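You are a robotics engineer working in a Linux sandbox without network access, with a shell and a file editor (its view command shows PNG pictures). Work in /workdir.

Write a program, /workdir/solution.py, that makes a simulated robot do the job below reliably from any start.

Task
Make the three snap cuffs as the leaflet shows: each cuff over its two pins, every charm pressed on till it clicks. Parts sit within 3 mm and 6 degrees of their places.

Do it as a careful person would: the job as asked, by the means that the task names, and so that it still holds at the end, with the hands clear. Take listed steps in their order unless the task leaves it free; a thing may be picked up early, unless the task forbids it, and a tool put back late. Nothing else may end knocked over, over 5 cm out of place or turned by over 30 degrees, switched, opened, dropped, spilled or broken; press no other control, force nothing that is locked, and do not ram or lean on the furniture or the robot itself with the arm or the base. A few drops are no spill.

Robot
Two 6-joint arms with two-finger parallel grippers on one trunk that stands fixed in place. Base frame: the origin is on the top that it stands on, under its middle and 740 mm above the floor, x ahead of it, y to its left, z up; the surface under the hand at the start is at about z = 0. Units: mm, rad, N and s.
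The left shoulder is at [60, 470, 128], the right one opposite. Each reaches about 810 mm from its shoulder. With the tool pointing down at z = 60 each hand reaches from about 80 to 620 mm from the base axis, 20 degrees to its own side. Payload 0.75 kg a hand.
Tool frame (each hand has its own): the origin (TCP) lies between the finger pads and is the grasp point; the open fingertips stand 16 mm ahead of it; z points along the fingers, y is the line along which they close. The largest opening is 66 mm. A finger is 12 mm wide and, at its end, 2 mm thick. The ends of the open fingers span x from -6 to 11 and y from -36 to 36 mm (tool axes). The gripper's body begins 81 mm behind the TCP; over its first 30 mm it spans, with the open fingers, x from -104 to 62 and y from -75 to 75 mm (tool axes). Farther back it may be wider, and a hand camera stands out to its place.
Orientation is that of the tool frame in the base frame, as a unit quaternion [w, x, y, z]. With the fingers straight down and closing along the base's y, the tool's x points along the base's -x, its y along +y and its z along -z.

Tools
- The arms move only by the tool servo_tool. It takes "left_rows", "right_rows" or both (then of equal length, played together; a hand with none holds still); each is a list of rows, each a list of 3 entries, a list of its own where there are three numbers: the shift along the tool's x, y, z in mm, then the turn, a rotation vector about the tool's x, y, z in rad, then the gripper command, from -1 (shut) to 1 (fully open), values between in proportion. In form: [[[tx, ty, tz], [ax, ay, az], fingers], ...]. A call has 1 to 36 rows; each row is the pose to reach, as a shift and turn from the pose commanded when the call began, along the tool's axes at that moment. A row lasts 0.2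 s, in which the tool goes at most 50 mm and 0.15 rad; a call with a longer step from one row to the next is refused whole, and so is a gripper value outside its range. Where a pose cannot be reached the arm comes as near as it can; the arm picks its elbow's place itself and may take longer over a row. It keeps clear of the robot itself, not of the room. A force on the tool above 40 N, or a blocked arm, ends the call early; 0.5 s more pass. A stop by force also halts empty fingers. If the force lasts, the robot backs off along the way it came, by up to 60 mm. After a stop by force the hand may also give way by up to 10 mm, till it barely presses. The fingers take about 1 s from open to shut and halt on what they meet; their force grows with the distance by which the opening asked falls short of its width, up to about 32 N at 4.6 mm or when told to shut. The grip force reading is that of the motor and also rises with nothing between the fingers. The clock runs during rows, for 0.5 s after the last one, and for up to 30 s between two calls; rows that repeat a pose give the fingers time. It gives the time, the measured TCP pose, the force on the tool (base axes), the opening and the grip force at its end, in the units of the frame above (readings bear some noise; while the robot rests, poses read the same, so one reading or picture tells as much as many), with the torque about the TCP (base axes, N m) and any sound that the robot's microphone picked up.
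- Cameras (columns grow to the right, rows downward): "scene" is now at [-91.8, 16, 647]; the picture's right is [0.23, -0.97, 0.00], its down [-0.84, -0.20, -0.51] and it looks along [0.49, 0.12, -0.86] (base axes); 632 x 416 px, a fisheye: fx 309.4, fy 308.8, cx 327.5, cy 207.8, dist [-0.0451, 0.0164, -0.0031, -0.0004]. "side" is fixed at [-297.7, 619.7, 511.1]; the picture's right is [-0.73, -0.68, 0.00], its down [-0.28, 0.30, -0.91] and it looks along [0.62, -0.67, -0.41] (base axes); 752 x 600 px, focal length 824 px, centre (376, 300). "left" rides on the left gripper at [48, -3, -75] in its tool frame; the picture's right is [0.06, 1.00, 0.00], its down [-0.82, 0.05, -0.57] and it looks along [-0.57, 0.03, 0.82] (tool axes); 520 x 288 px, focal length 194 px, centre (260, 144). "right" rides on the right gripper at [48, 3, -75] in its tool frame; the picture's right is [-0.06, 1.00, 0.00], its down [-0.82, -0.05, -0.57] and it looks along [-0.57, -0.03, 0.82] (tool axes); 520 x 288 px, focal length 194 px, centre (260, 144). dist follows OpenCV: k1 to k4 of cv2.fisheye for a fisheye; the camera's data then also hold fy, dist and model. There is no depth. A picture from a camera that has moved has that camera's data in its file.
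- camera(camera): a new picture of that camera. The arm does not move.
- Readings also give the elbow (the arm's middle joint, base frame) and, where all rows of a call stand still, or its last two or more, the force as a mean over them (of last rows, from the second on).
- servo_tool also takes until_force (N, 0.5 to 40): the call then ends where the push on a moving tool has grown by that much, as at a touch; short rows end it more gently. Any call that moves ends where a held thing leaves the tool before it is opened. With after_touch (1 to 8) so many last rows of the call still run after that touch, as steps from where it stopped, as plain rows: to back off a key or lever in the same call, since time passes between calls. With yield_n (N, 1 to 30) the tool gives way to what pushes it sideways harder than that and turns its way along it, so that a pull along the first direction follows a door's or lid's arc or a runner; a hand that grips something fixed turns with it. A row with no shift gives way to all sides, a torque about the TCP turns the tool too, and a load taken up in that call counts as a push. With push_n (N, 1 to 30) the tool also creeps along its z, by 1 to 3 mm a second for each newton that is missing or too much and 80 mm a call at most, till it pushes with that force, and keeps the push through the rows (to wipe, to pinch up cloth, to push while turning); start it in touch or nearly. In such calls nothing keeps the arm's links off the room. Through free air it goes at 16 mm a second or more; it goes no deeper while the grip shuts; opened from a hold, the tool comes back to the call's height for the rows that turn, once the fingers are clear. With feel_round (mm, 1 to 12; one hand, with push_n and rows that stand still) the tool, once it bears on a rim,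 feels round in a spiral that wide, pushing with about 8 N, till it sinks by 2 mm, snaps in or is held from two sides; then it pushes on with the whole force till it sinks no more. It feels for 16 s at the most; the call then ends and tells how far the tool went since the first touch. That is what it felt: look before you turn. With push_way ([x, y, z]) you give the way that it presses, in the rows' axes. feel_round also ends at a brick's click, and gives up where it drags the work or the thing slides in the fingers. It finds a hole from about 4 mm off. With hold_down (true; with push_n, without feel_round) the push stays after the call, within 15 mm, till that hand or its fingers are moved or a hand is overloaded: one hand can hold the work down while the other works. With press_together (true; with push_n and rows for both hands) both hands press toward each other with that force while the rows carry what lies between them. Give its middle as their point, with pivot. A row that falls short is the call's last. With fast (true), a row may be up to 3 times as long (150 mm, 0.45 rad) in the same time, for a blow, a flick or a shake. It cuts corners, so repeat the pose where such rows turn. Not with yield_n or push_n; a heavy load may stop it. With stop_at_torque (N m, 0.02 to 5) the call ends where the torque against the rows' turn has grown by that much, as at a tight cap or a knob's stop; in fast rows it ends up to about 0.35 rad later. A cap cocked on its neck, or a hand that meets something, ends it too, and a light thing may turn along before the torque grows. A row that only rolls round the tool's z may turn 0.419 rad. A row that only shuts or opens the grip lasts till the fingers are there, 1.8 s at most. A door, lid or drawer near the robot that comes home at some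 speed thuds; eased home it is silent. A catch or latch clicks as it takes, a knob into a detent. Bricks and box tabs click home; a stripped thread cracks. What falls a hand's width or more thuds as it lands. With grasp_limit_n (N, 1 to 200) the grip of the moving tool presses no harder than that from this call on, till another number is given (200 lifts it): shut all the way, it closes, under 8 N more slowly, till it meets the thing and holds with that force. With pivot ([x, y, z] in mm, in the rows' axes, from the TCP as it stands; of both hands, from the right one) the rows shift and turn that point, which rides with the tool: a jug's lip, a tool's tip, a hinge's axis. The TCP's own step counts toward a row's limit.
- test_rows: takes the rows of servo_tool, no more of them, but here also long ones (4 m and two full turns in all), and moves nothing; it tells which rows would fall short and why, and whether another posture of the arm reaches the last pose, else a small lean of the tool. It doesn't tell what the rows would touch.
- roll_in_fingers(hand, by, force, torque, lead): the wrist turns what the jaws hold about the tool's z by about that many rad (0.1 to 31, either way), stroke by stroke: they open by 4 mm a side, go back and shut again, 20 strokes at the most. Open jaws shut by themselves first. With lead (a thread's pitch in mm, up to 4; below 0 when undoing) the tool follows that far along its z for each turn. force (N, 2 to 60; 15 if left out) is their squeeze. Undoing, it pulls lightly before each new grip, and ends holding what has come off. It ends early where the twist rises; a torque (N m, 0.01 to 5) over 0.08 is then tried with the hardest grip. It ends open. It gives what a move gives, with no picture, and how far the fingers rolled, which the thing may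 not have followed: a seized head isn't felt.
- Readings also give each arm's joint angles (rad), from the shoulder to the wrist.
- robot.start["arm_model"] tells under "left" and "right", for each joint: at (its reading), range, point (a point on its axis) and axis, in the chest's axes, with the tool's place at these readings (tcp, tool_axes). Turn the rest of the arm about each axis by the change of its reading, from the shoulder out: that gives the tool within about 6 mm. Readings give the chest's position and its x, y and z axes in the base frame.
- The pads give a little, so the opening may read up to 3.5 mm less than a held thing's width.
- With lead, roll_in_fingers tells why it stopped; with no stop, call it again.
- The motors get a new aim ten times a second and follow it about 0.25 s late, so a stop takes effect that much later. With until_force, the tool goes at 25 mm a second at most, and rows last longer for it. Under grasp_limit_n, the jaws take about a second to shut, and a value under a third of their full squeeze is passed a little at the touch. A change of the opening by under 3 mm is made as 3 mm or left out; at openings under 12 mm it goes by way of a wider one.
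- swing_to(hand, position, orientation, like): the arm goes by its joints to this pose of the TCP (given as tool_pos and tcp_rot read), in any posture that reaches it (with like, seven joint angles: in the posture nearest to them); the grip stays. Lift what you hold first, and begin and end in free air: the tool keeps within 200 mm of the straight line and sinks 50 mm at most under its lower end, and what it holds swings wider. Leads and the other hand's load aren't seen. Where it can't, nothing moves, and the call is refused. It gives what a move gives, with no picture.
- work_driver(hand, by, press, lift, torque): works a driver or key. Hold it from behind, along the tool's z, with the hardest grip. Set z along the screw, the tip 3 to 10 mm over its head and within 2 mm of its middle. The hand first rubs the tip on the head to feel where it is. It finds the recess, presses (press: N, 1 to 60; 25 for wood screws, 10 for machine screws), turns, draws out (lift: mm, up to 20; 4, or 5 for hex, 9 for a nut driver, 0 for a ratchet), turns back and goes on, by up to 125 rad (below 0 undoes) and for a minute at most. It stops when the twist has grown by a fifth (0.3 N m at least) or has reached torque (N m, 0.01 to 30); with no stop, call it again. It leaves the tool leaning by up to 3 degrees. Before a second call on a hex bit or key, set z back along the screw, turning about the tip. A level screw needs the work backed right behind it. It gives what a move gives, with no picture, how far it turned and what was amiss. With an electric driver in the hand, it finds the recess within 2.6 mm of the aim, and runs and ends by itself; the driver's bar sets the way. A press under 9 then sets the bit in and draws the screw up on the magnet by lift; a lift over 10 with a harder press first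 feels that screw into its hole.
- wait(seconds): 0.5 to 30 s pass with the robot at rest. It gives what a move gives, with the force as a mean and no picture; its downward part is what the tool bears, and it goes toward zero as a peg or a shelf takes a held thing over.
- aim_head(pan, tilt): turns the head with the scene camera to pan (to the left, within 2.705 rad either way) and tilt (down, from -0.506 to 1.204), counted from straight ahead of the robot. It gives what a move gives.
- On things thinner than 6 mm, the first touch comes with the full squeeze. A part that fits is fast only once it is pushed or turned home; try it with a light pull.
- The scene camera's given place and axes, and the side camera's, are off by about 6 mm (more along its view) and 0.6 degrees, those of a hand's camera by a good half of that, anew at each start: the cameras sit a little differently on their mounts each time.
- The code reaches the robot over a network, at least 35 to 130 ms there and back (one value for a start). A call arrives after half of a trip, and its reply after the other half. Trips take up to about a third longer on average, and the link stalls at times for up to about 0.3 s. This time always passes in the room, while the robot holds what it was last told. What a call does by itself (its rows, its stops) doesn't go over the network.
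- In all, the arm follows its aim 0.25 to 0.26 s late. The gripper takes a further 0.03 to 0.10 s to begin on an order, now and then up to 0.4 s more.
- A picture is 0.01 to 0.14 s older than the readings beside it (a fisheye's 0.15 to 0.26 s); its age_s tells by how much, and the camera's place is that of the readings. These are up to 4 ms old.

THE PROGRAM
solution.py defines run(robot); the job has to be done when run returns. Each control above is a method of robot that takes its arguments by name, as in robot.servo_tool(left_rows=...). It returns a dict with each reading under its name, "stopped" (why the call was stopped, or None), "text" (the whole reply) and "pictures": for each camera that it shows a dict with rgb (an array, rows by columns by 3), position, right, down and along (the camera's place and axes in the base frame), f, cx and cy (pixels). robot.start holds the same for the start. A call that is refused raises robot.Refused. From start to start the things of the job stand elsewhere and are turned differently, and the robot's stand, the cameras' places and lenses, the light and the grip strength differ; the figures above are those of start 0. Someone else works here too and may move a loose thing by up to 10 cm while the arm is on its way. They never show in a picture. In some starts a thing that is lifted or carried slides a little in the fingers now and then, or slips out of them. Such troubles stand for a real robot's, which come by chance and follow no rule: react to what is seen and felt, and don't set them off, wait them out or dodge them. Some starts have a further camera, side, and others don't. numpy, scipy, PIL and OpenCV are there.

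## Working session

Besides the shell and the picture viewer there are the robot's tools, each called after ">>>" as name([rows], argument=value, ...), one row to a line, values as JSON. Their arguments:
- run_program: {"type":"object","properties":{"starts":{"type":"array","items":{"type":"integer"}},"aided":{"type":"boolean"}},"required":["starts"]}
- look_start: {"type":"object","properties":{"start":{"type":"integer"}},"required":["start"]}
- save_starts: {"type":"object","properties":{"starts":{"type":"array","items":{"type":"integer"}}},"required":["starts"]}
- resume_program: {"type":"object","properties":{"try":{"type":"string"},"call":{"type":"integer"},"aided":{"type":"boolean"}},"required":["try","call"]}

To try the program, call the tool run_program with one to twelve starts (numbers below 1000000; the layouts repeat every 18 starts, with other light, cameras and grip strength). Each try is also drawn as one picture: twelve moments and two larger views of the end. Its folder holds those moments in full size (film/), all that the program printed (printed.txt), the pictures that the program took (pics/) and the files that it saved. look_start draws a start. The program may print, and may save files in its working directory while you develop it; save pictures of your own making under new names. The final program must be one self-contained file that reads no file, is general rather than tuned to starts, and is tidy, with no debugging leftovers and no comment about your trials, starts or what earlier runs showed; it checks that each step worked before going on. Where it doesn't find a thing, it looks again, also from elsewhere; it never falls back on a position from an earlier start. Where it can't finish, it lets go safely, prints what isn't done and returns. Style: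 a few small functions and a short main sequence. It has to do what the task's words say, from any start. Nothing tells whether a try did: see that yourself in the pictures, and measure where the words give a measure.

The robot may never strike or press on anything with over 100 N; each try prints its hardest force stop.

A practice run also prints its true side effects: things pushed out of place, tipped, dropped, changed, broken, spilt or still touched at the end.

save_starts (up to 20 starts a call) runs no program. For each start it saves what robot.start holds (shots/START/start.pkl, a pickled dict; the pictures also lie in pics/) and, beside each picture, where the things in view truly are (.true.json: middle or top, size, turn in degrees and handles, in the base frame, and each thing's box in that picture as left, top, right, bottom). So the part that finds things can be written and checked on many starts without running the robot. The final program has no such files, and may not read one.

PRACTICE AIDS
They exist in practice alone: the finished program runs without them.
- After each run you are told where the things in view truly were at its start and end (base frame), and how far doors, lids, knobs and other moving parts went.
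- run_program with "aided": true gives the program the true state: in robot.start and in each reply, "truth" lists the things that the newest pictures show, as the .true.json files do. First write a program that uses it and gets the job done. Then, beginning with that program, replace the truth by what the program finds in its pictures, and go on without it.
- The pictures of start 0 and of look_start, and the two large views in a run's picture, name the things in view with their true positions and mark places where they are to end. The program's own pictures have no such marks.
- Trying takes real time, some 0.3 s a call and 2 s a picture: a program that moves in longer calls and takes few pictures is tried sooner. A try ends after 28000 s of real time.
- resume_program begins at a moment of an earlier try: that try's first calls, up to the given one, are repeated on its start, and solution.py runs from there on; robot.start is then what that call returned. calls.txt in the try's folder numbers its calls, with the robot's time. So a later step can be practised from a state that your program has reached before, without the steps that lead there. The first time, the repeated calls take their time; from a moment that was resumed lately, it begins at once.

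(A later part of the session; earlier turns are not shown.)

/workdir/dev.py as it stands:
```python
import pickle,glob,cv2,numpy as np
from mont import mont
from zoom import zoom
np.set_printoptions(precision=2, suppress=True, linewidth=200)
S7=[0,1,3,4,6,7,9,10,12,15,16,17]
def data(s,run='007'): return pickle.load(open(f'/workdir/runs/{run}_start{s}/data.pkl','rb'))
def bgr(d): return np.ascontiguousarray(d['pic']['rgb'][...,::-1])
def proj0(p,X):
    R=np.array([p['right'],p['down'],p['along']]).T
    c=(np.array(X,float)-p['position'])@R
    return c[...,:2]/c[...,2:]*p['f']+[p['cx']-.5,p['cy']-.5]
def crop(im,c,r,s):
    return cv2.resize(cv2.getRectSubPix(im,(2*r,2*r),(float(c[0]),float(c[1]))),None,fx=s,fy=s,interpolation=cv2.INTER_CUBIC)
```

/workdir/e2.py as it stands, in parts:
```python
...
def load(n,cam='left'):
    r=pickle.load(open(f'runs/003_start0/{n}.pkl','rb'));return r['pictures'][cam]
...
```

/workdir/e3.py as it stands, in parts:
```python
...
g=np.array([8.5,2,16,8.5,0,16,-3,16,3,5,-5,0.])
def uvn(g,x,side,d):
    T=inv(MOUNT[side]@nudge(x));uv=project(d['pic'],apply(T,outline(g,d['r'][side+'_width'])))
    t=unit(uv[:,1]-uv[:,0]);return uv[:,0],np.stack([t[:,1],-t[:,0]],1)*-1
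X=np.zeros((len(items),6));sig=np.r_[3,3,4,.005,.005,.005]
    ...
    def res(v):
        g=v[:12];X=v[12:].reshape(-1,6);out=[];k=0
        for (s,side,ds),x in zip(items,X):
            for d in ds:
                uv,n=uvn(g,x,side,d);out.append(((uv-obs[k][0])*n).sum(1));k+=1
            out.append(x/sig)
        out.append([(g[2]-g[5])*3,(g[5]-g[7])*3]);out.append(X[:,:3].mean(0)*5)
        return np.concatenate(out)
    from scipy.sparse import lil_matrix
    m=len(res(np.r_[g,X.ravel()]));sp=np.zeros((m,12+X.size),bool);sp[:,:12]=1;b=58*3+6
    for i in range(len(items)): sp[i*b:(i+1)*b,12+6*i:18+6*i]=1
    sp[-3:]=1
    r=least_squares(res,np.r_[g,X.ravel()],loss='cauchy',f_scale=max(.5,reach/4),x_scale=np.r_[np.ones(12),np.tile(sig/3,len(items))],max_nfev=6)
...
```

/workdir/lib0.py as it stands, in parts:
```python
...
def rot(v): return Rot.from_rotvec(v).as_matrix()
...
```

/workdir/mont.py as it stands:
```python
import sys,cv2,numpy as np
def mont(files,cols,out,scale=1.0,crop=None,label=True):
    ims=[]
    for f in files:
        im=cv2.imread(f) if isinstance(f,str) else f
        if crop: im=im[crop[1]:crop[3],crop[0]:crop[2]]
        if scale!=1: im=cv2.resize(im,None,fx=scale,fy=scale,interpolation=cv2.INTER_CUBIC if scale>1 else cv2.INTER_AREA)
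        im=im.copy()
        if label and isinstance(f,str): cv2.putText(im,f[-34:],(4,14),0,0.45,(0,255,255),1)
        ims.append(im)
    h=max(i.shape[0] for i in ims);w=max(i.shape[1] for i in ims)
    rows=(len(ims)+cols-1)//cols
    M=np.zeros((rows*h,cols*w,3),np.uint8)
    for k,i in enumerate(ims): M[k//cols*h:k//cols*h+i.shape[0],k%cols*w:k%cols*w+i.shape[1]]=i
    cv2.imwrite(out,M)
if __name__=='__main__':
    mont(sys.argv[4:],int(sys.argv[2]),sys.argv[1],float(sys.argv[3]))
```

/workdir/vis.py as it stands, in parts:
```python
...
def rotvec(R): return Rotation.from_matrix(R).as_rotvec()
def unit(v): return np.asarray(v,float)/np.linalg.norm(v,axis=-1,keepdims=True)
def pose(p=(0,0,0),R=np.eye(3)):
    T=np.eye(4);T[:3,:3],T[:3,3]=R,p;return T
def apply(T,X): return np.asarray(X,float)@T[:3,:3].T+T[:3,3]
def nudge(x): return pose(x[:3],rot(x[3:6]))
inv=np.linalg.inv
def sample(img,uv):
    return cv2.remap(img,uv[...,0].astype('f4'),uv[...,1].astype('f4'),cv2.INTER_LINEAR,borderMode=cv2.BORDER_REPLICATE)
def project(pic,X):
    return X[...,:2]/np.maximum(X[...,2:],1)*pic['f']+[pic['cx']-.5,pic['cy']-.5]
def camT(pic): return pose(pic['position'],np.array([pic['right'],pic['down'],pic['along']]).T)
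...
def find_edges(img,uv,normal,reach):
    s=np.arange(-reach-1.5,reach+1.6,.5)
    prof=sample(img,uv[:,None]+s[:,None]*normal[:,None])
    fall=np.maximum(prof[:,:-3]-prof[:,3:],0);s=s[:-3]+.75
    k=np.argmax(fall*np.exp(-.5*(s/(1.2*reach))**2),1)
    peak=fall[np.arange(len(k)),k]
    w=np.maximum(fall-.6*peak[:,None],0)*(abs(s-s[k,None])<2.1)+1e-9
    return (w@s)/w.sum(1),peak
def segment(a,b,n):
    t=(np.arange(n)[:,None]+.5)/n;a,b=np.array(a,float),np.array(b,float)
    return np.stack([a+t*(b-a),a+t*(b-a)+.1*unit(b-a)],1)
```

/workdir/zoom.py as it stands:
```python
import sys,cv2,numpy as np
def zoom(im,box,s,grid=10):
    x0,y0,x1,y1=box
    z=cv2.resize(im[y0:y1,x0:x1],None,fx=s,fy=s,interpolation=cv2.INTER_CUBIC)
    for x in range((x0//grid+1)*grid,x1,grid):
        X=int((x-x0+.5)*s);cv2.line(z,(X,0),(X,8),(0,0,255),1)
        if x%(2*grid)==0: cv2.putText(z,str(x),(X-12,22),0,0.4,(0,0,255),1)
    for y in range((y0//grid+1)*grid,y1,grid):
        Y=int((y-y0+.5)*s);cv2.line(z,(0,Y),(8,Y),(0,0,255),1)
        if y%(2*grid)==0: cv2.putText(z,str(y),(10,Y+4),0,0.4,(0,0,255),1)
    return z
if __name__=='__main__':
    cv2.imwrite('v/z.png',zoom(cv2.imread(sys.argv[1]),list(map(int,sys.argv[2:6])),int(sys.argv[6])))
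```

```bash
cd /workdir; sed -i 's/np.stack(\[t\[:,1\],-t\[:,0\]\],1)\*-1/np.stack([t[:,1],-t[:,0]],1)/' e3.py
python - <<'E'
import re
s=open('/workdir/e3.py').read()
s=s.replace("out.append([(g[2]-g[5])*3,(g[5]-g[7])*3]);","out.append([(g[2]-g[5])*3,(g[5]-g[7])*3,g[3]-g[0]]);")
s=s.replace("    from scipy.sparse import lil_matrix\n","").replace("sp[-3:]=1","sp[-6:]=1;sp[-3:,12:]=1")
open('/workdir/e3.py','w').write(s)
E
time python e3.py
```

```text
[ 7.59  2.73 16.06  8.43  0.33 15.95 -2.02 15.76  3.01  5.56 -9.15  2.4 ] 0.40216694754941856
[ 7.42  2.7  15.75  8.37  0.14 15.25 -2.01 15.19  2.96  5.66 -9.81  2.75] 0.24261640706270682
[ 7.51  2.57 15.65  8.35  0.09 15.12 -1.93 15.06  2.98  5.63 -9.93  2.82] 0.22642004833563117
[  7.59   2.49  15.56   8.32   0.07  14.97  -1.81  14.94   3.04   5.62 -10.22   2.92] 0.19302404969864645
[  7.73   2.36  15.43   8.26   0.04  14.88  -1.73  14.84   3.07   5.54 -10.56   3.03] 0.17458863673217323
[ 14.07  11.88 -10.26  -7.8    0.02  13.49  -0.84  13.51   2.97   5.79 -10.64   3.04] 0.14098399732647982
0 left [-2.68 -1.08  2.71] [0.01 0.08 0.36]
0 right [ 0.07 -0.2  -4.63] [-0.05 -0.09  0.16]
1 left [-0.25 -0.01  1.32] [-0.09  0.15  0.14]
1 right [-0.54 -1.43 -0.89] [ 0.02 -0.1  -0.17]
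3 left [ 0.82 -1.16  6.6 ] [ 0.17  0.09 -0.06]
3 right [  0.78  -2.98 -10.11] [0.03 0.   0.49]
4 left [ 2.36 -2.08 -1.21] [ 0.03  0.04 -0.28]
4 right [ 1.58  2.27 -3.71] [-0.04 -0.03  0.03]
6 left [ 3.29 -0.35 -1.5 ] [-0.01  0.   -0.34]
6 right [ 2.2   0.8  -0.48] [ 0.06 -0.02  0.27]
7 left [2.52 3.59 3.63] [-0.27  0.09  0.11]
7 right [-0.36  1.04 -0.62] [-0.12  0.21  0.39]
9 left [ 1.33 -5.01  0.03] [ 0.    0.26 -0.08]
9 right [-2.27  0.43 -2.39] [-0.09  0.05  0.41]
10 left [-0.45  0.94  0.6 ] [ 0.05  0.09 -0.33]
10 right [ 1.98 -0.68 -3.27] [ 0.05 -0.04  0.2 ]
12 left [-0.58  2.53 -5.21] [-0.06  0.3  -0.07]
12 right [-0.13  1.06 -6.85] [-0.05 -0.03  0.06]
15 left [-1.32 -1.59 -0.99] [0.08 0.31 0.21]
15 right [ 0.82 -0.12  1.13] [ 0.03  0.03 -0.07]
16 left [ 1.75 -2.97 -6.52] [-0.05  0.27 -0.02]
16 right [3.35 0.91 1.03] [-0.04 -0.09  0.25]
17 left [-0.33  3.84  0.62] [-0.05 -0.03  0.1 ]
17 right [ 1.31  2.2  -2.88] [ 0.01 -0.03  0.3 ]
real	0m25.448s
user	0m29.436s
sys	0m0.185s
```

View /workdir/v/a.png

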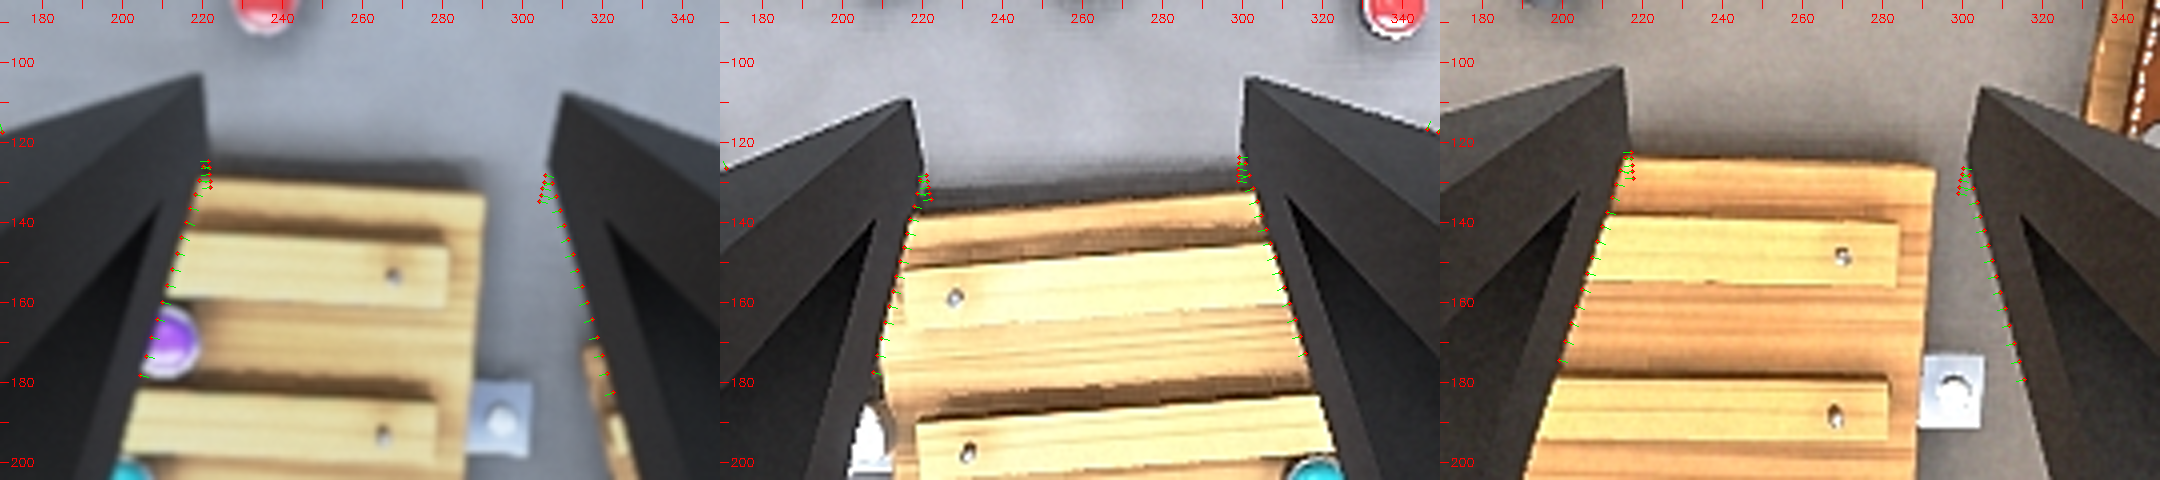

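```bash
cd /workdir; cat > e3.py <<'E'
from dev import *
from vis import *
from scipy.optimize import least_squares
M0=pickle.load(open('mount.pkl','rb'))
MOUNT={'left':pose([48,-2.85,-75],M0['left'][:3,:3]),'right':pose([48,2.85,-75],M0['right'][:3,:3])}
items=[]
for s in S7:
    D=data(s)['data']
    for side in ('left','right'):
        ds=[d for d in D if d['tag']=='finger' and d['cam']==side][:3]
        for d in ds: d['img']=-np.log(d['pic']['rgb'].astype('f4').mean(2)+40)
        items.append((s,side,ds))
def outline(g,w):
    A2=np.array([g[0],g[1],16]);A=np.array([g[0],0,16]);B=np.array([g[2],0,16])
    top=A2+[g[3],g[4],-14];inner=B+[g[5],g[6],-30]
    S=np.concatenate([segment(top,A2+(top-A2)*.1,10),segment(A+(B-A)*.15,B+(A-B)*.15,5),segment(B+(inner-B)*.05,inner,14)])
    S=S+[0,w/2,0]
    return np.concatenate([S[:,::-1],(S*[1,-1,1])])
g=g0=np.array([7.7,2.4,-1.8,3,5.6,-10.3,3.])
def uvn(g,x,side,d):
    T=inv(MOUNT[side]@nudge(x));uv=project(d['pic'],apply(T,outline(g,d['r'][side+'_width'])))
    t=unit(uv[:,1]-uv[:,0]);n=np.stack([t[:,1],-t[:,0]],1);return uv[:,0]+x[6]*n,n
X=np.zeros((len(items),7));sig=np.r_[3,3,4,.005,.005,.005,.4]
for it,reach in enumerate((12,6,4,3,2,2)):
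    obs=[]
    for (s,side,ds),x in zip(items,X):
        for d in ds:
            uv,n=uvn(g,x,side,d);o,p=find_edges(d['img'],uv,n,reach);obs.append((uv+o[:,None]*n,n))
    def res(v):
        g=v[:7];X=v[7:].reshape(-1,7);out=[];k=0
        for (s,side,ds),x in zip(items,X):
            for d in ds:
                uv,n=uvn(g,x,side,d);out.append(((uv-obs[k][0])*n).sum(1));k+=1
            out.append(x/sig*.5)
        out.append((g-g0)*.3)
        return np.concatenate(out)
    r=least_squares(res,np.r_[g,X.ravel()],loss='cauchy',f_scale=max(.5,reach/4),x_scale=np.r_[np.ones(7),np.tile(sig/3,len(items))],max_nfev=6)
    g=r.x[:7];X=r.x[7:].reshape(-1,7);print(g,np.median(abs(r.fun)))
for (s,side,ds),x in zip(items,X): print(s,side,x[:3],np.degrees(x[3:6]),x[6:])
print(X.mean(0),X.std(0))
pickle.dump({(s,side):MOUNT[side]@nudge(x) for (s,side,ds),x in zip(items,X)},open('mounts7.pkl','wb'))
out=[]
for (s,side,ds),x in list(zip(items,X))[4:6]:
    d=ds[1];im=zoom(bgr(d),(170,85,350,205),4);uv,n=uvn(g,x,side,d)
    for u,v in zip((uv-[170,85]+.5)*4,n): cv2.circle(im,tuple(u.astype(int)),2,(0,0,255),-1);cv2.line(im,tuple(u.astype(int)),tuple((u+v*8).astype(int)),(0,255,0))
    out.append(im)
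mont(out,2,'v/a.png')
E
time python e3.py
```

```text
[  7.54   3.23  -1.56   2.84   5.93 -10.68   3.06] 0.5167143483448269
[  7.4    2.83  -1.87   2.93   5.84 -10.6    3.03] 0.22516872594372903
[  7.69   2.23  -2.02   2.92   5.96 -10.61   3.06] 0.1427682325638983
[  7.99   1.92  -1.81   2.83   6.22 -10.66   3.06] 0.11989137156431956
[  7.94   2.16  -1.78   2.99   5.76 -10.75   3.07] 0.1113866189011727
[  8.01   2.04  -1.79   2.93   5.89 -10.71   3.06] 0.11242393285822329
0 left [-2.77 -1.67  4.97] [-0.08  0.1   0.45] [-0.19]
0 right [ 0.51 -1.13 -1.21] [-0.03 -0.31  0.14] [0.33]
1 left [-0.38 -0.86  4.38] [-0.13  0.2   0.2 ] [0.17]
1 right [-0.41 -1.98  1.77] [ 0.06 -0.14 -0.17] [0.]
3 left [ 0.6  -1.39  8.63] [ 0.24  0.19 -0.04] [-0.28]
3 right [ 0.87 -3.49 -7.34] [ 0.12 -0.01  0.48] [0.05]
4 left [ 2.22 -2.67  1.53] [ 0.07  0.09 -0.25] [0.04]
4 right [ 1.73  1.63 -1.09] [-0.07 -0.09  0.03] [-0.01]
6 left [ 4.01  0.99 -6.01] [-0.11  0.49  0.56] [0.23]
6 right [2.35 0.47 1.85] [ 0.15 -0.06  0.27] [-0.13]
7 left [2.17 1.46 7.13] [ 0.11  0.26 -0.24] [-0.59]
7 right [-0.31  3.5   2.01] [1.78 0.19 0.36] [0.09]
9 left [ 1.18 -5.73  3.28] [ 0.09  0.32 -0.06] [0.25]
9 right [-2.29 -0.46  0.68] [-0.14  0.09  0.46] [0.19]
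10 left [-0.66  0.54  2.93] [ 0.07  0.18 -0.32] [-0.13]
10 right [ 2.18 -1.15 -0.85] [ 0.07 -0.11  0.21] [-0.09]
12 left [-0.91  1.59 -2.24] [-0.16  0.46 -0.06] [0.13]
12 right [-0.07  0.28 -3.86] [-0.06 -0.03  0.04] [0.13]
15 left [-1.84 -1.95  1.26] [0.13 0.57 0.24] [-0.17]
15 right [ 0.94 -0.54  3.29] [ 0.01  0.   -0.09] [-0.21]
16 left [ 1.36 -3.78 -3.8 ] [-0.15  0.44 -0.02] [0.03]
16 right [3.6  0.3  3.22] [-0.18 -0.19  0.27] [-0.19]
17 left [-0.25  3.24  3.69] [-0.   -0.09 -0.02] [0.09]
17 right [ 1.49  1.74 -0.74] [-0.04 -0.09  0.3 ] [-0.18]
[ 0.64 -0.46  0.98  0.    0.    0.   -0.02] [1.68 2.16 3.78 0.01 0.   0.   0.2 ]
real	0m48.264s
user	0m53.982s
sys	0m0.206s
```

View /workdir/v/a.png

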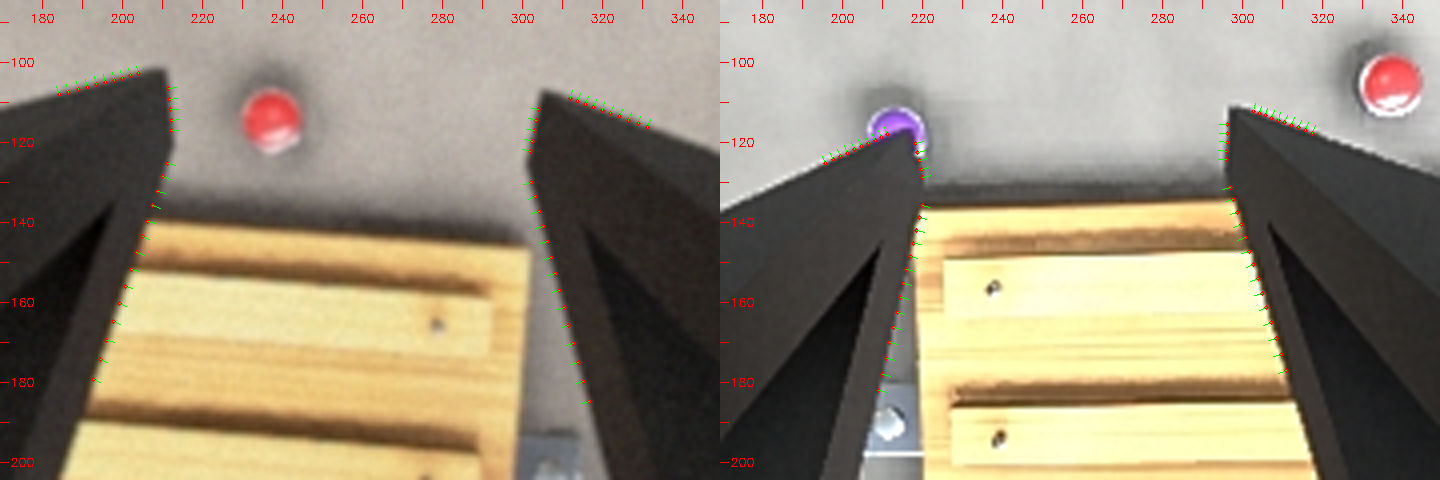

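```bash
cd /workdir; cat >> vis.py <<'E'
def normals(uv):
    t=unit(uv[:,1]-uv[:,0]);return np.stack([t[:,1],-t[:,0]],1)
def robust_solve(J,r,w,x,sigma,scale):
    """Step d that minimises Cauchy(r-Jd) + prior on x+d."""
    d=np.zeros(len(x));P=np.diag(1/sigma**2)
    for _ in range(6):
        W=w/(1+((r-J@d)/scale)**2)
        H=(J.T*W)@J+P
        d=np.linalg.solve(H,(J.T*W)@r-P@x)
    return d,H,r-J@d
def fit_outline(outline,measure,sigma,reaches,x=None):
    sigma=np.asarray(sigma,float);x=np.zeros(len(sigma)) if x is None else x
    for reach in reaches:
        uv=outline(x);n=normals(uv);off,w=measure(uv[:,0],n,reach)
        J=np.stack([((outline(x+e)-uv)[:,0]*n).sum(1)/e.sum() for e in np.diag(sigma*1e-3)],1)
        d,H,r=robust_solve(J,off,w,x,sigma,max(.5,reach/4));x=x+d
    return x,H,r,w
def contrast(img,uv,n,gap=1.2):
    return sample(img,uv-gap*n)-sample(img,uv+gap*n)
E
cat > e4.py <<'E'
from dev import *
from vis import *
import itertools,time
M0=pickle.load(open('mount.pkl','rb'))
MOUNT={'left':pose([48,-2.85,-75],M0['left'][:3,:3]),'right':pose([48,2.85,-75],M0['right'][:3,:3])}
FINGER=np.concatenate([segment([10.9,7.9,2],[8.3,2.6,14.6],10),segment([6.5,0,16],[-.3,0,16],5),segment([-2.3,.15,14.5],[-12.5,3.06,-14],14)])
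def finger_outline(w):
    S=FINGER+[0,w/2,0];return np.concatenate([S[:,::-1],S*[1,-1,1]])
def calibrate(side,pics,widths):
    imgs=[-np.log(p['rgb'].astype('f4').mean(2)+40) for p in pics]
    def outline(x):
        uv=np.concatenate([project(p,apply(inv(MOUNT[side]@nudge(x)),finger_outline(w))) for p,w in zip(pics,widths)])
        return uv+x[6]*normals(uv)[:,None]
    def measure(uv,n,reach):
        o=[find_edges(i,a,b,reach) for i,a,b in zip(imgs,np.split(uv,len(imgs)),np.split(n,len(imgs)))]
        return np.concatenate([a for a,b in o]),np.minimum(np.concatenate([b for a,b in o])/.3,1)*10
    def score(x):
        uv=outline(x);n=normals(uv)
        return sum(np.minimum(contrast(i,a[None],b[None],2),.5).sum() for i,a,b in zip(imgs,np.split(uv[:,0],len(imgs)),np.split(n,len(imgs))))
    x=max((np.r_[a,b,c,0,0,0,0] for a in np.arange(-7.5,8,1.5) for b in np.arange(-7.5,8,1.5) for c in range(-12,13,4)),key=score)
    x,H,r,w=fit_outline(outline,measure,[3,3,5,.005,.005,.005,.4],(3,2,2,2),x)
    return x,np.median(abs(r))
if __name__=='__main__':
    out={}
    for s in S7:
        D=data(s)['data']
        for side in ('left','right'):
            ds=[d for d in D if d['tag']=='finger' and d['cam']==side][:3];t=time.time()
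            x,r=calibrate(side,[d['pic'] for d in ds],[d['r'][side+'_width'] for d in ds]);t=time.time()-t
            x2,r2=calibrate(side,[d['pic'] for d in ds[::2]],[d['r'][side+'_width'] for d in ds[::2]])
            T=MOUNT[side]@nudge(x);out[s,side]=T
            print(s,side[0],x[:3],np.degrees(x[3:6]),x[6:],'%.2f'%r,apply(T@inv(MOUNT[side]@nudge(x2)),[3,0,16])-[3,0,16],'%.1f'%t,ds[0]['pic']['f'])
    pickle.dump(out,open('mounts7.pkl','wb'))
E
python e4.py
```

```text
0 l [-2.77 -1.61  4.95] [-0.06  0.1   0.45] [-0.2] 0.08 [-0.01 -0.01  0.01] 0.2 193.5
0 r [ 0.57 -1.13 -1.23] [-0.05 -0.34  0.15] [0.33] 0.09 [-0.01  0.    0.06] 0.2 193.5
1 l [-0.37 -0.88  4.42] [-0.15  0.2   0.21] [0.2] 0.09 [-0.02  0.    0.05] 0.2 193.5
1 r [-0.35 -1.86  1.78] [ 0.13 -0.18 -0.17] [0.01] 0.13 [0.01 0.01 0.03] 0.2 193.5
3 l [ 0.57 -1.24  8.59] [ 0.32  0.21 -0.04] [-0.29] 0.08 [ 0.01 -0.    0.05] 0.2 193.5
3 r [ 0.92 -3.32 -7.33] [ 0.21 -0.04  0.48] [0.06] 0.10 [ 0.01 -0.    0.02] 0.2 193.5
4 l [ 2.17 -2.59  1.5 ] [ 0.1   0.12 -0.25] [0.03] 0.12 [ 0.01 -0.01 -0.02] 0.2 193.5
4 r [ 1.8   1.71 -1.13] [-0.04 -0.12  0.02] [-0.03] 0.14 [-0.03 -0.01  0.08] 0.2 193.5
6 l [ 4.08  1.02 -6.04] [-0.12  0.45  0.55] [0.22] 0.08 [0.01 0.   0.04] 0.2 193.5
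6 r [2.41 0.62 1.83] [ 0.22 -0.1   0.26] [-0.14] 0.08 [ 0.03  0.01 -0.04] 0.2 193.5
7 l [2.07 0.63 7.88] [-0.03  0.36 -0.08] [-0.6] 0.37 [ 1.24 -0.07  2.05] 0.2 193.5
7 r [-0.2   0.54  2.33] [-0.01  0.14  0.43] [0.25] 0.07 [ 0.   -0.    0.01] 0.2 193.5
9 l [ 1.17 -5.59  3.3 ] [ 0.18  0.32 -0.07] [0.27] 0.10 [-0.02 -0.01 -0.11] 0.2 193.5
9 r [-2.33 -0.45  0.68] [-0.14  0.11  0.45] [0.2] 0.11 [-0.03  0.    0.02] 0.2 193.5
10 l [-0.71  0.71  2.92] [ 0.17  0.21 -0.32] [-0.14] 0.11 [-0.   -0.01 -0.02] 0.2 193.5
10 r [ 2.25 -1.09 -0.93] [ 0.06 -0.15  0.21] [-0.13] 0.10 [-0.01 -0.    0.05] 0.2 193.5
12 l [-0.9   1.57 -2.27] [-0.2   0.45 -0.07] [0.13] 0.09 [-0.01 -0.    0.01] 0.2 193.5
12 r [-0.04  0.31 -3.88] [-0.06 -0.05  0.05] [0.13] 0.09 [-0.02 -0.02  0.13] 0.2 193.5
15 l [-1.81 -1.8   1.26] [0.21 0.56 0.25] [-0.16] 0.10 [0.   0.01 0.06] 0.2 193.5
15 r [ 0.98 -0.44  3.24] [ 0.03 -0.02 -0.09] [-0.23] 0.07 [-0.01 -0.01  0.02] 0.2 193.5
16 l [ 1.44 -3.78 -3.79] [-0.17  0.4  -0.02] [0.04] 0.12 [-0.02 -0.    0.02] 0.2 193.5
16 r [3.64 0.35 3.21] [-0.16 -0.22  0.28] [-0.18] 0.12 [-0.03  0.    0.  ] 0.2 193.5
17 l [-0.22  3.34  3.69] [ 0.05 -0.1  -0.02] [0.1] 0.10 [-0.    0.01  0.02] 0.2 193.5
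17 r [ 1.52  1.82 -0.79] [-0.02 -0.11  0.3 ] [-0.2] 0.09 [-0.04  0.01  0.12] 0.2 193.5
```

```bash
cd /workdir; cat > t.py <<'E'
from e4 import *
D=data(7)['data'];ds=[d for d in D if d['tag']=='finger' and d['cam']=='left'][:3]
x,r=calibrate('left',[d['pic'] for d in ds],[d['r']['left_width'] for d in ds]);out=[]
for d in ds:
    im=zoom(bgr(d),(160,85,360,205),3);uv=project(d['pic'],apply(inv(MOUNT['left']@nudge(x)),finger_outline(d['r']['left_width'])))[:,0];print(d['r']['left_width'],d['pic'].get('age_s'))
    for u in (uv-[160,85]+.5)*3: cv2.circle(im,tuple(u.astype(int)),1,(0,0,255),-1)
    out.append(im)
mont(out,3,'v/a.png')
E
python t.py
```

```text
66.0 0.032
43.0 0.032
23.0 0.043
```

View /workdir/v/a.png

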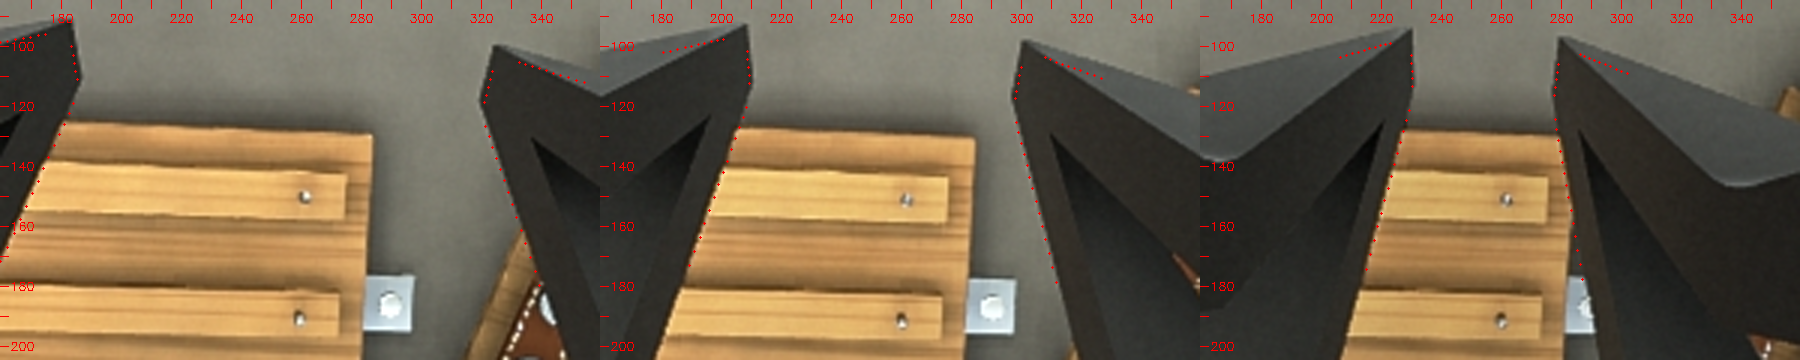

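```bash
cd /workdir; sed -i 's/np.minimum(contrast(i,a\[None\],b\[None\],2),.5)/np.minimum(contrast(i,a[None],b[None],1.5),.15)/' e4.py; python e4.py | awk '{print $1,$2,$(NF-5),$(NF-6)}' | tr '\n' ';' | head -c 1200; echo
python - <<'E'
from dev import *
d=data(1)['data'];ims=[bgr(x) for x in d if x['tag']=='jig' and x['cam']=='right']
mont(ims[:9],3,'v/a.png')
p=d[0]['pic'];print({k:v for k,v in p.items() if k!='rgb'})
E
```

```text
0 l 0.08 [-0.2];0 r 0.09 [0.33];1 l 0.09 [0.2];1 r 0.13 [0.01];3 l [ 0.08;3 r [ 0.10;4 l [ 0.12;4 r 0.14 [-0.03];6 l 0.08 [0.22];6 r [ 0.08;7 l 0.12 [0.2];7 r [ 0.07;9 l 0.10 [0.27];9 r 0.11 [0.2];10 l 0.11 [-0.14];10 r 0.10 [-0.13];12 l 0.09 [0.13];12 r 0.09 [0.13];15 l 0.10 [-0.16];15 r 0.07 [-0.23];16 l 0.12 [0.04];16 r [-0.03 0.12;17 l 0.10 [0.1];17 r 0.09 [-0.2];
{'position': array([-90.7,   0.1, 646.2]), 'right': array([ 0., -1.,  0.]), 'down': array([-0.87, -0.  , -0.5 ]), 'along': array([ 0.5 ,  0.  , -0.87]), 'f': 309.4, 'cx': 327.5, 'cy': 207.8, 'fy': 308.8, 'dist': array([-0.05,  0.02, -0.  , -0.  ]), 'model': 'fisheye', 'age_s': 0.207}
```

View /workdir/v/a.png

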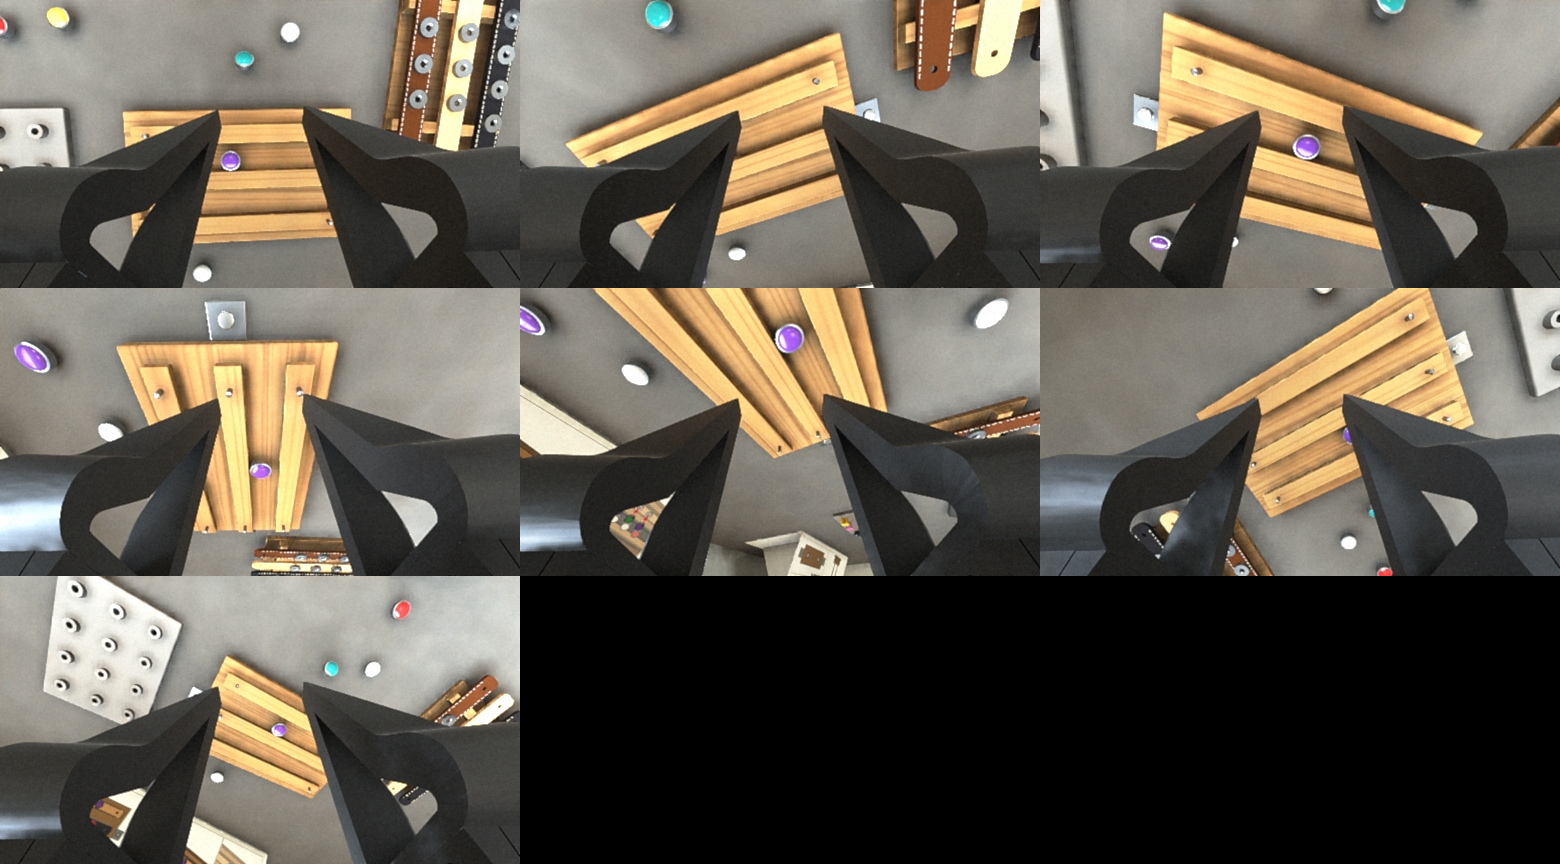

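```bash
cd /workdir; cat > e5.py <<'E'
from e4 import *
def fisheye(pic,X):
    c=apply(inv(camT(pic)),X);r=np.hypot(c[...,0],c[...,1])+1e-9;t=np.arctan2(r,c[...,2])
    t=t*(1+sum(k*t**(2*i+2) for i,k in enumerate(pic['dist'])))
    return c[...,:2]*(t/r)[...,None]*[pic['f'],pic['fy']]+[pic['cx']-.5,pic['cy']-.5]
X0,Y0,CELL=0,-560,2
def top_view(pic,z):
    x,y=np.mgrid[X0:620:CELL,Y0:460:CELL]
    return sample(pic['rgb'].astype('f4'),fisheye(pic,np.stack([x,y,0*x+z],-1)))
def warmth(img):
    return (img[...,0]-img[...,2])/(img.sum(-1)+30)
def best_rect(img,fill,yaws):
    x,y=np.mgrid[-150:151:CELL,-150:151:CELL];best=[]
    for a in yaws:
        k=fill(x*np.cos(a)+y*np.sin(a),y*np.cos(a)-x*np.sin(a)).astype('f4')
        sc=cv2.filter2D(img,-1,k,borderType=cv2.BORDER_CONSTANT);i,j=np.unravel_index(sc.argmax(),sc.shape)
        best.append((sc[i,j],X0+i*CELL,Y0+j*CELL,a))
    return max(best)
def find_jig(pic):
    w=warmth(top_view(pic,10));w=np.clip((w-np.median(w))/.1,0,1)
    def fill(u,v):
        d=np.maximum(abs(u)-70,abs(v)-115);return (d<0)*1.-2.*((d>=0)&(d<14))
    s,x,y,a=best_rect(w,fill,np.radians(np.arange(-30,31,1.5)))
    return pose([x,y,0],rot([0,0,a])),s
def rect(cx,hx,hy,z,step=6):
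    P=[[cx-hx,-hy,z],[cx+hx,-hy,z],[cx+hx,hy,z],[cx-hx,hy,z]]
    return np.concatenate([segment(a,b,max(4,int(np.linalg.norm(np.subtract(a,b))/step))) for a,b in zip(P[1:]+P[:1],P)])
def free_mask(pic,mount,w):
    m=np.ones(pic['rgb'].shape[:2],'u1')
    for s in (1,-1):
        P=np.array([[-23.2,6.1,-44],[-1.8,0,16],[8,0,16],[8,2,16],[16.8,19.7,-26],[16.8,80,-26],[-40,80,-44],[-40,6.1,-44]])
        uv=project(pic,apply(inv(mount),(P+[0,w/2,0])*[1,s,1]));cv2.fillPoly(m,[uv.round().astype('i4')],0)
    m[250:]=0
    return cv2.erode(m,np.ones((7,7),'u1'),borderValue=0).astype('f4')
GJ=np.array([70,115,12,9,104,20,46.])
def jig_model(g=GJ): return np.concatenate([rect(0,g[0],g[1],g[2],5)]+[rect(k*g[6],g[3],g[4],g[5],7) for k in (-1,0,1)])
def channel(rgb):
    f=rgb.astype('f4');return np.log(np.maximum(1.5*f[...,0]+.5*f[...,1]-.9*f[...,2],0)+40)
def search(img,free,uv,reach):
    n=normals(uv);p=uv[:,0];ok=sample(free,p[None])[0]>.5;c=p[ok].mean(0);best=[]
    d=np.arange(-reach,reach+1,2.);sh=np.stack(np.meshgrid(d,d),-1).reshape(-1,1,2)
    img=cv2.GaussianBlur(img,(0,0),1)
    for a in np.radians([-4,-2,0,2,4]):
        for k in (.94,.97,1,1.03,1.06):
            A=k*rot([0,0,a])[:2,:2];q=(p-c)@A.T+c+sh
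            sc=(np.clip(contrast(img,q,n,2),-.2,.2)*sample(free,q)).sum(1);i=sc.argmax();best.append((sc[i],q[i]))
    return max(best,key=lambda b:b[0])[1]
def fit_jig(pic,C,mount,w,J,g=GJ,coarse=24):
    img=channel(pic['rgb']);free=free_mask(pic,mount,w);M=jig_model(g)
    keep=apply(inv(C)@J,M)[:,0,2]>40;M=M[keep]
    outline=lambda x:project(pic,apply(inv(C)@J@nudge(x),M))
    sig=np.r_[15,15,15,.08,.08,.08];x=None
    if coarse:
        q=search(img,free,outline(np.zeros(6)),coarse);ok=sample(free,q[None])[0]
        x=fit_outline(outline,lambda uv,n,r:(((q-uv)*n).sum(1),ok*.3),sig,(20,20))[0]
    def measure(uv,n,reach):
        o,p=find_edges(img,uv,n,reach);return o,np.clip(p/.1,0,1)*(sample(free,uv[None])[0]>.99)
    x,H,r,w=fit_outline(outline,measure,sig,(6,4,3,2,2),x)
    return J@nudge(x),H,r,w,outline(x),M
if __name__=='__main__':
    mounts=pickle.load(open('mounts7.pkl','rb'));res=[];ims=[]
    for s in S7:
        D=data(s)['data'];J,sc=find_jig(D[0]['pic']);print(s,J[:2,3],np.degrees(rotvec(J[:3,:3])[2]).round(1),int(sc),end=' ');o=[]
        for d in D:
            if d['tag']!='jig':continue
            side=d['cam'];C=camT(d['pic'])@inv(MOUNT[side])@mounts[s,side]
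            J1,H,r,w,uv,M=fit_jig(d['pic'],C,mounts[s,side],d['r'][side+'_width'],J)
            res.append(dict(s=s,side=side,J=J1,J0=J,C=C,H=H,r=d['r'],fit=(r,w,uv,M),pic={k:v for k,v in d['pic'].items() if k!='rgb'}));o.append(int(100*(w*(abs(r)<.7)).sum()/w.sum()))
            if s==1 and side=='right':
                im=cv2.resize(bgr(d),None,fx=1.5,fy=1.5)
                for u,ww,rr in zip(uv[:,0],w,r):
                    if ww>0: cv2.circle(im,tuple(((u+.5)*1.5).astype(int)),1,(0,200,0) if abs(rr)<.7 else (0,0,255),-1)
                ims.append(im)
        print(o)
    pickle.dump(res,open('jig7.pkl','wb'));mont(ims[1:5],2,'v/a.png')
E
time python e5.py
```

```text
0 [304.  -2.] 1.5 6119 [97, 98, 90, 86, 95, 97, 98, 97, 95, 96, 95, 98, 95, 82]
1 [316.  -8.] 1.5 5808 [99, 98, 96, 90, 97, 99, 95, 98, 92, 91, 92, 97, 98, 97]
3 [316. -26.] -1.5 6201 [99, 97, 95, 94, 97, 97, 98, 98, 97, 94, 96, 98, 97, 92]
4 [312.  -8.] -1.5 5836 [97, 98, 97, 92, 95, 95, 98, 99, 97, 97, 97, 96, 96, 95]
6 [312.  -8.] 1.5 6158 [100, 98, 96, 54, 99, 98, 99, 100, 96, 97, 99, 100, 99, 97]
7 [304.   0.] 1.5 6292 [98, 97, 91, 98, 99, 99, 95, 99, 98, 97, 98, 98, 98, 98]
9 [310. -20.] 1.5 6365 [95, 97, 97, 91, 97, 97, 94, 95, 92, 90, 86, 96, 94, 94]
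10 [298.  -8.] 1.5 6680 [99, 96, 99, 97, 98, 98, 98, 99, 97, 96, 100, 99, 98, 96]
12 [296. -12.] 1.5 6689 [99, 94, 98, 96, 98, 100, 95, 99, 97, 98, 55, 93, 97, 97]
15 [288. -14.] -1.5 6799 [96, 53, 47, 67, 65, 96, 97, 99, 96, 93, 96, 98, 97, 91]
16 [258. -62.] -1.5 6256 [95, 98, 92, 93, 87, 80, 99, 96, 98, 96, 94, 97, 97, 96]
17 [310.  -8.] -1.5 6779 [99, 95, 97, 92, 98, 97, 96, 97, 97, 97, 97, 98, 99, 96]
real	0m32.308s
user	0m33.662s
sys	0m6.309s
```

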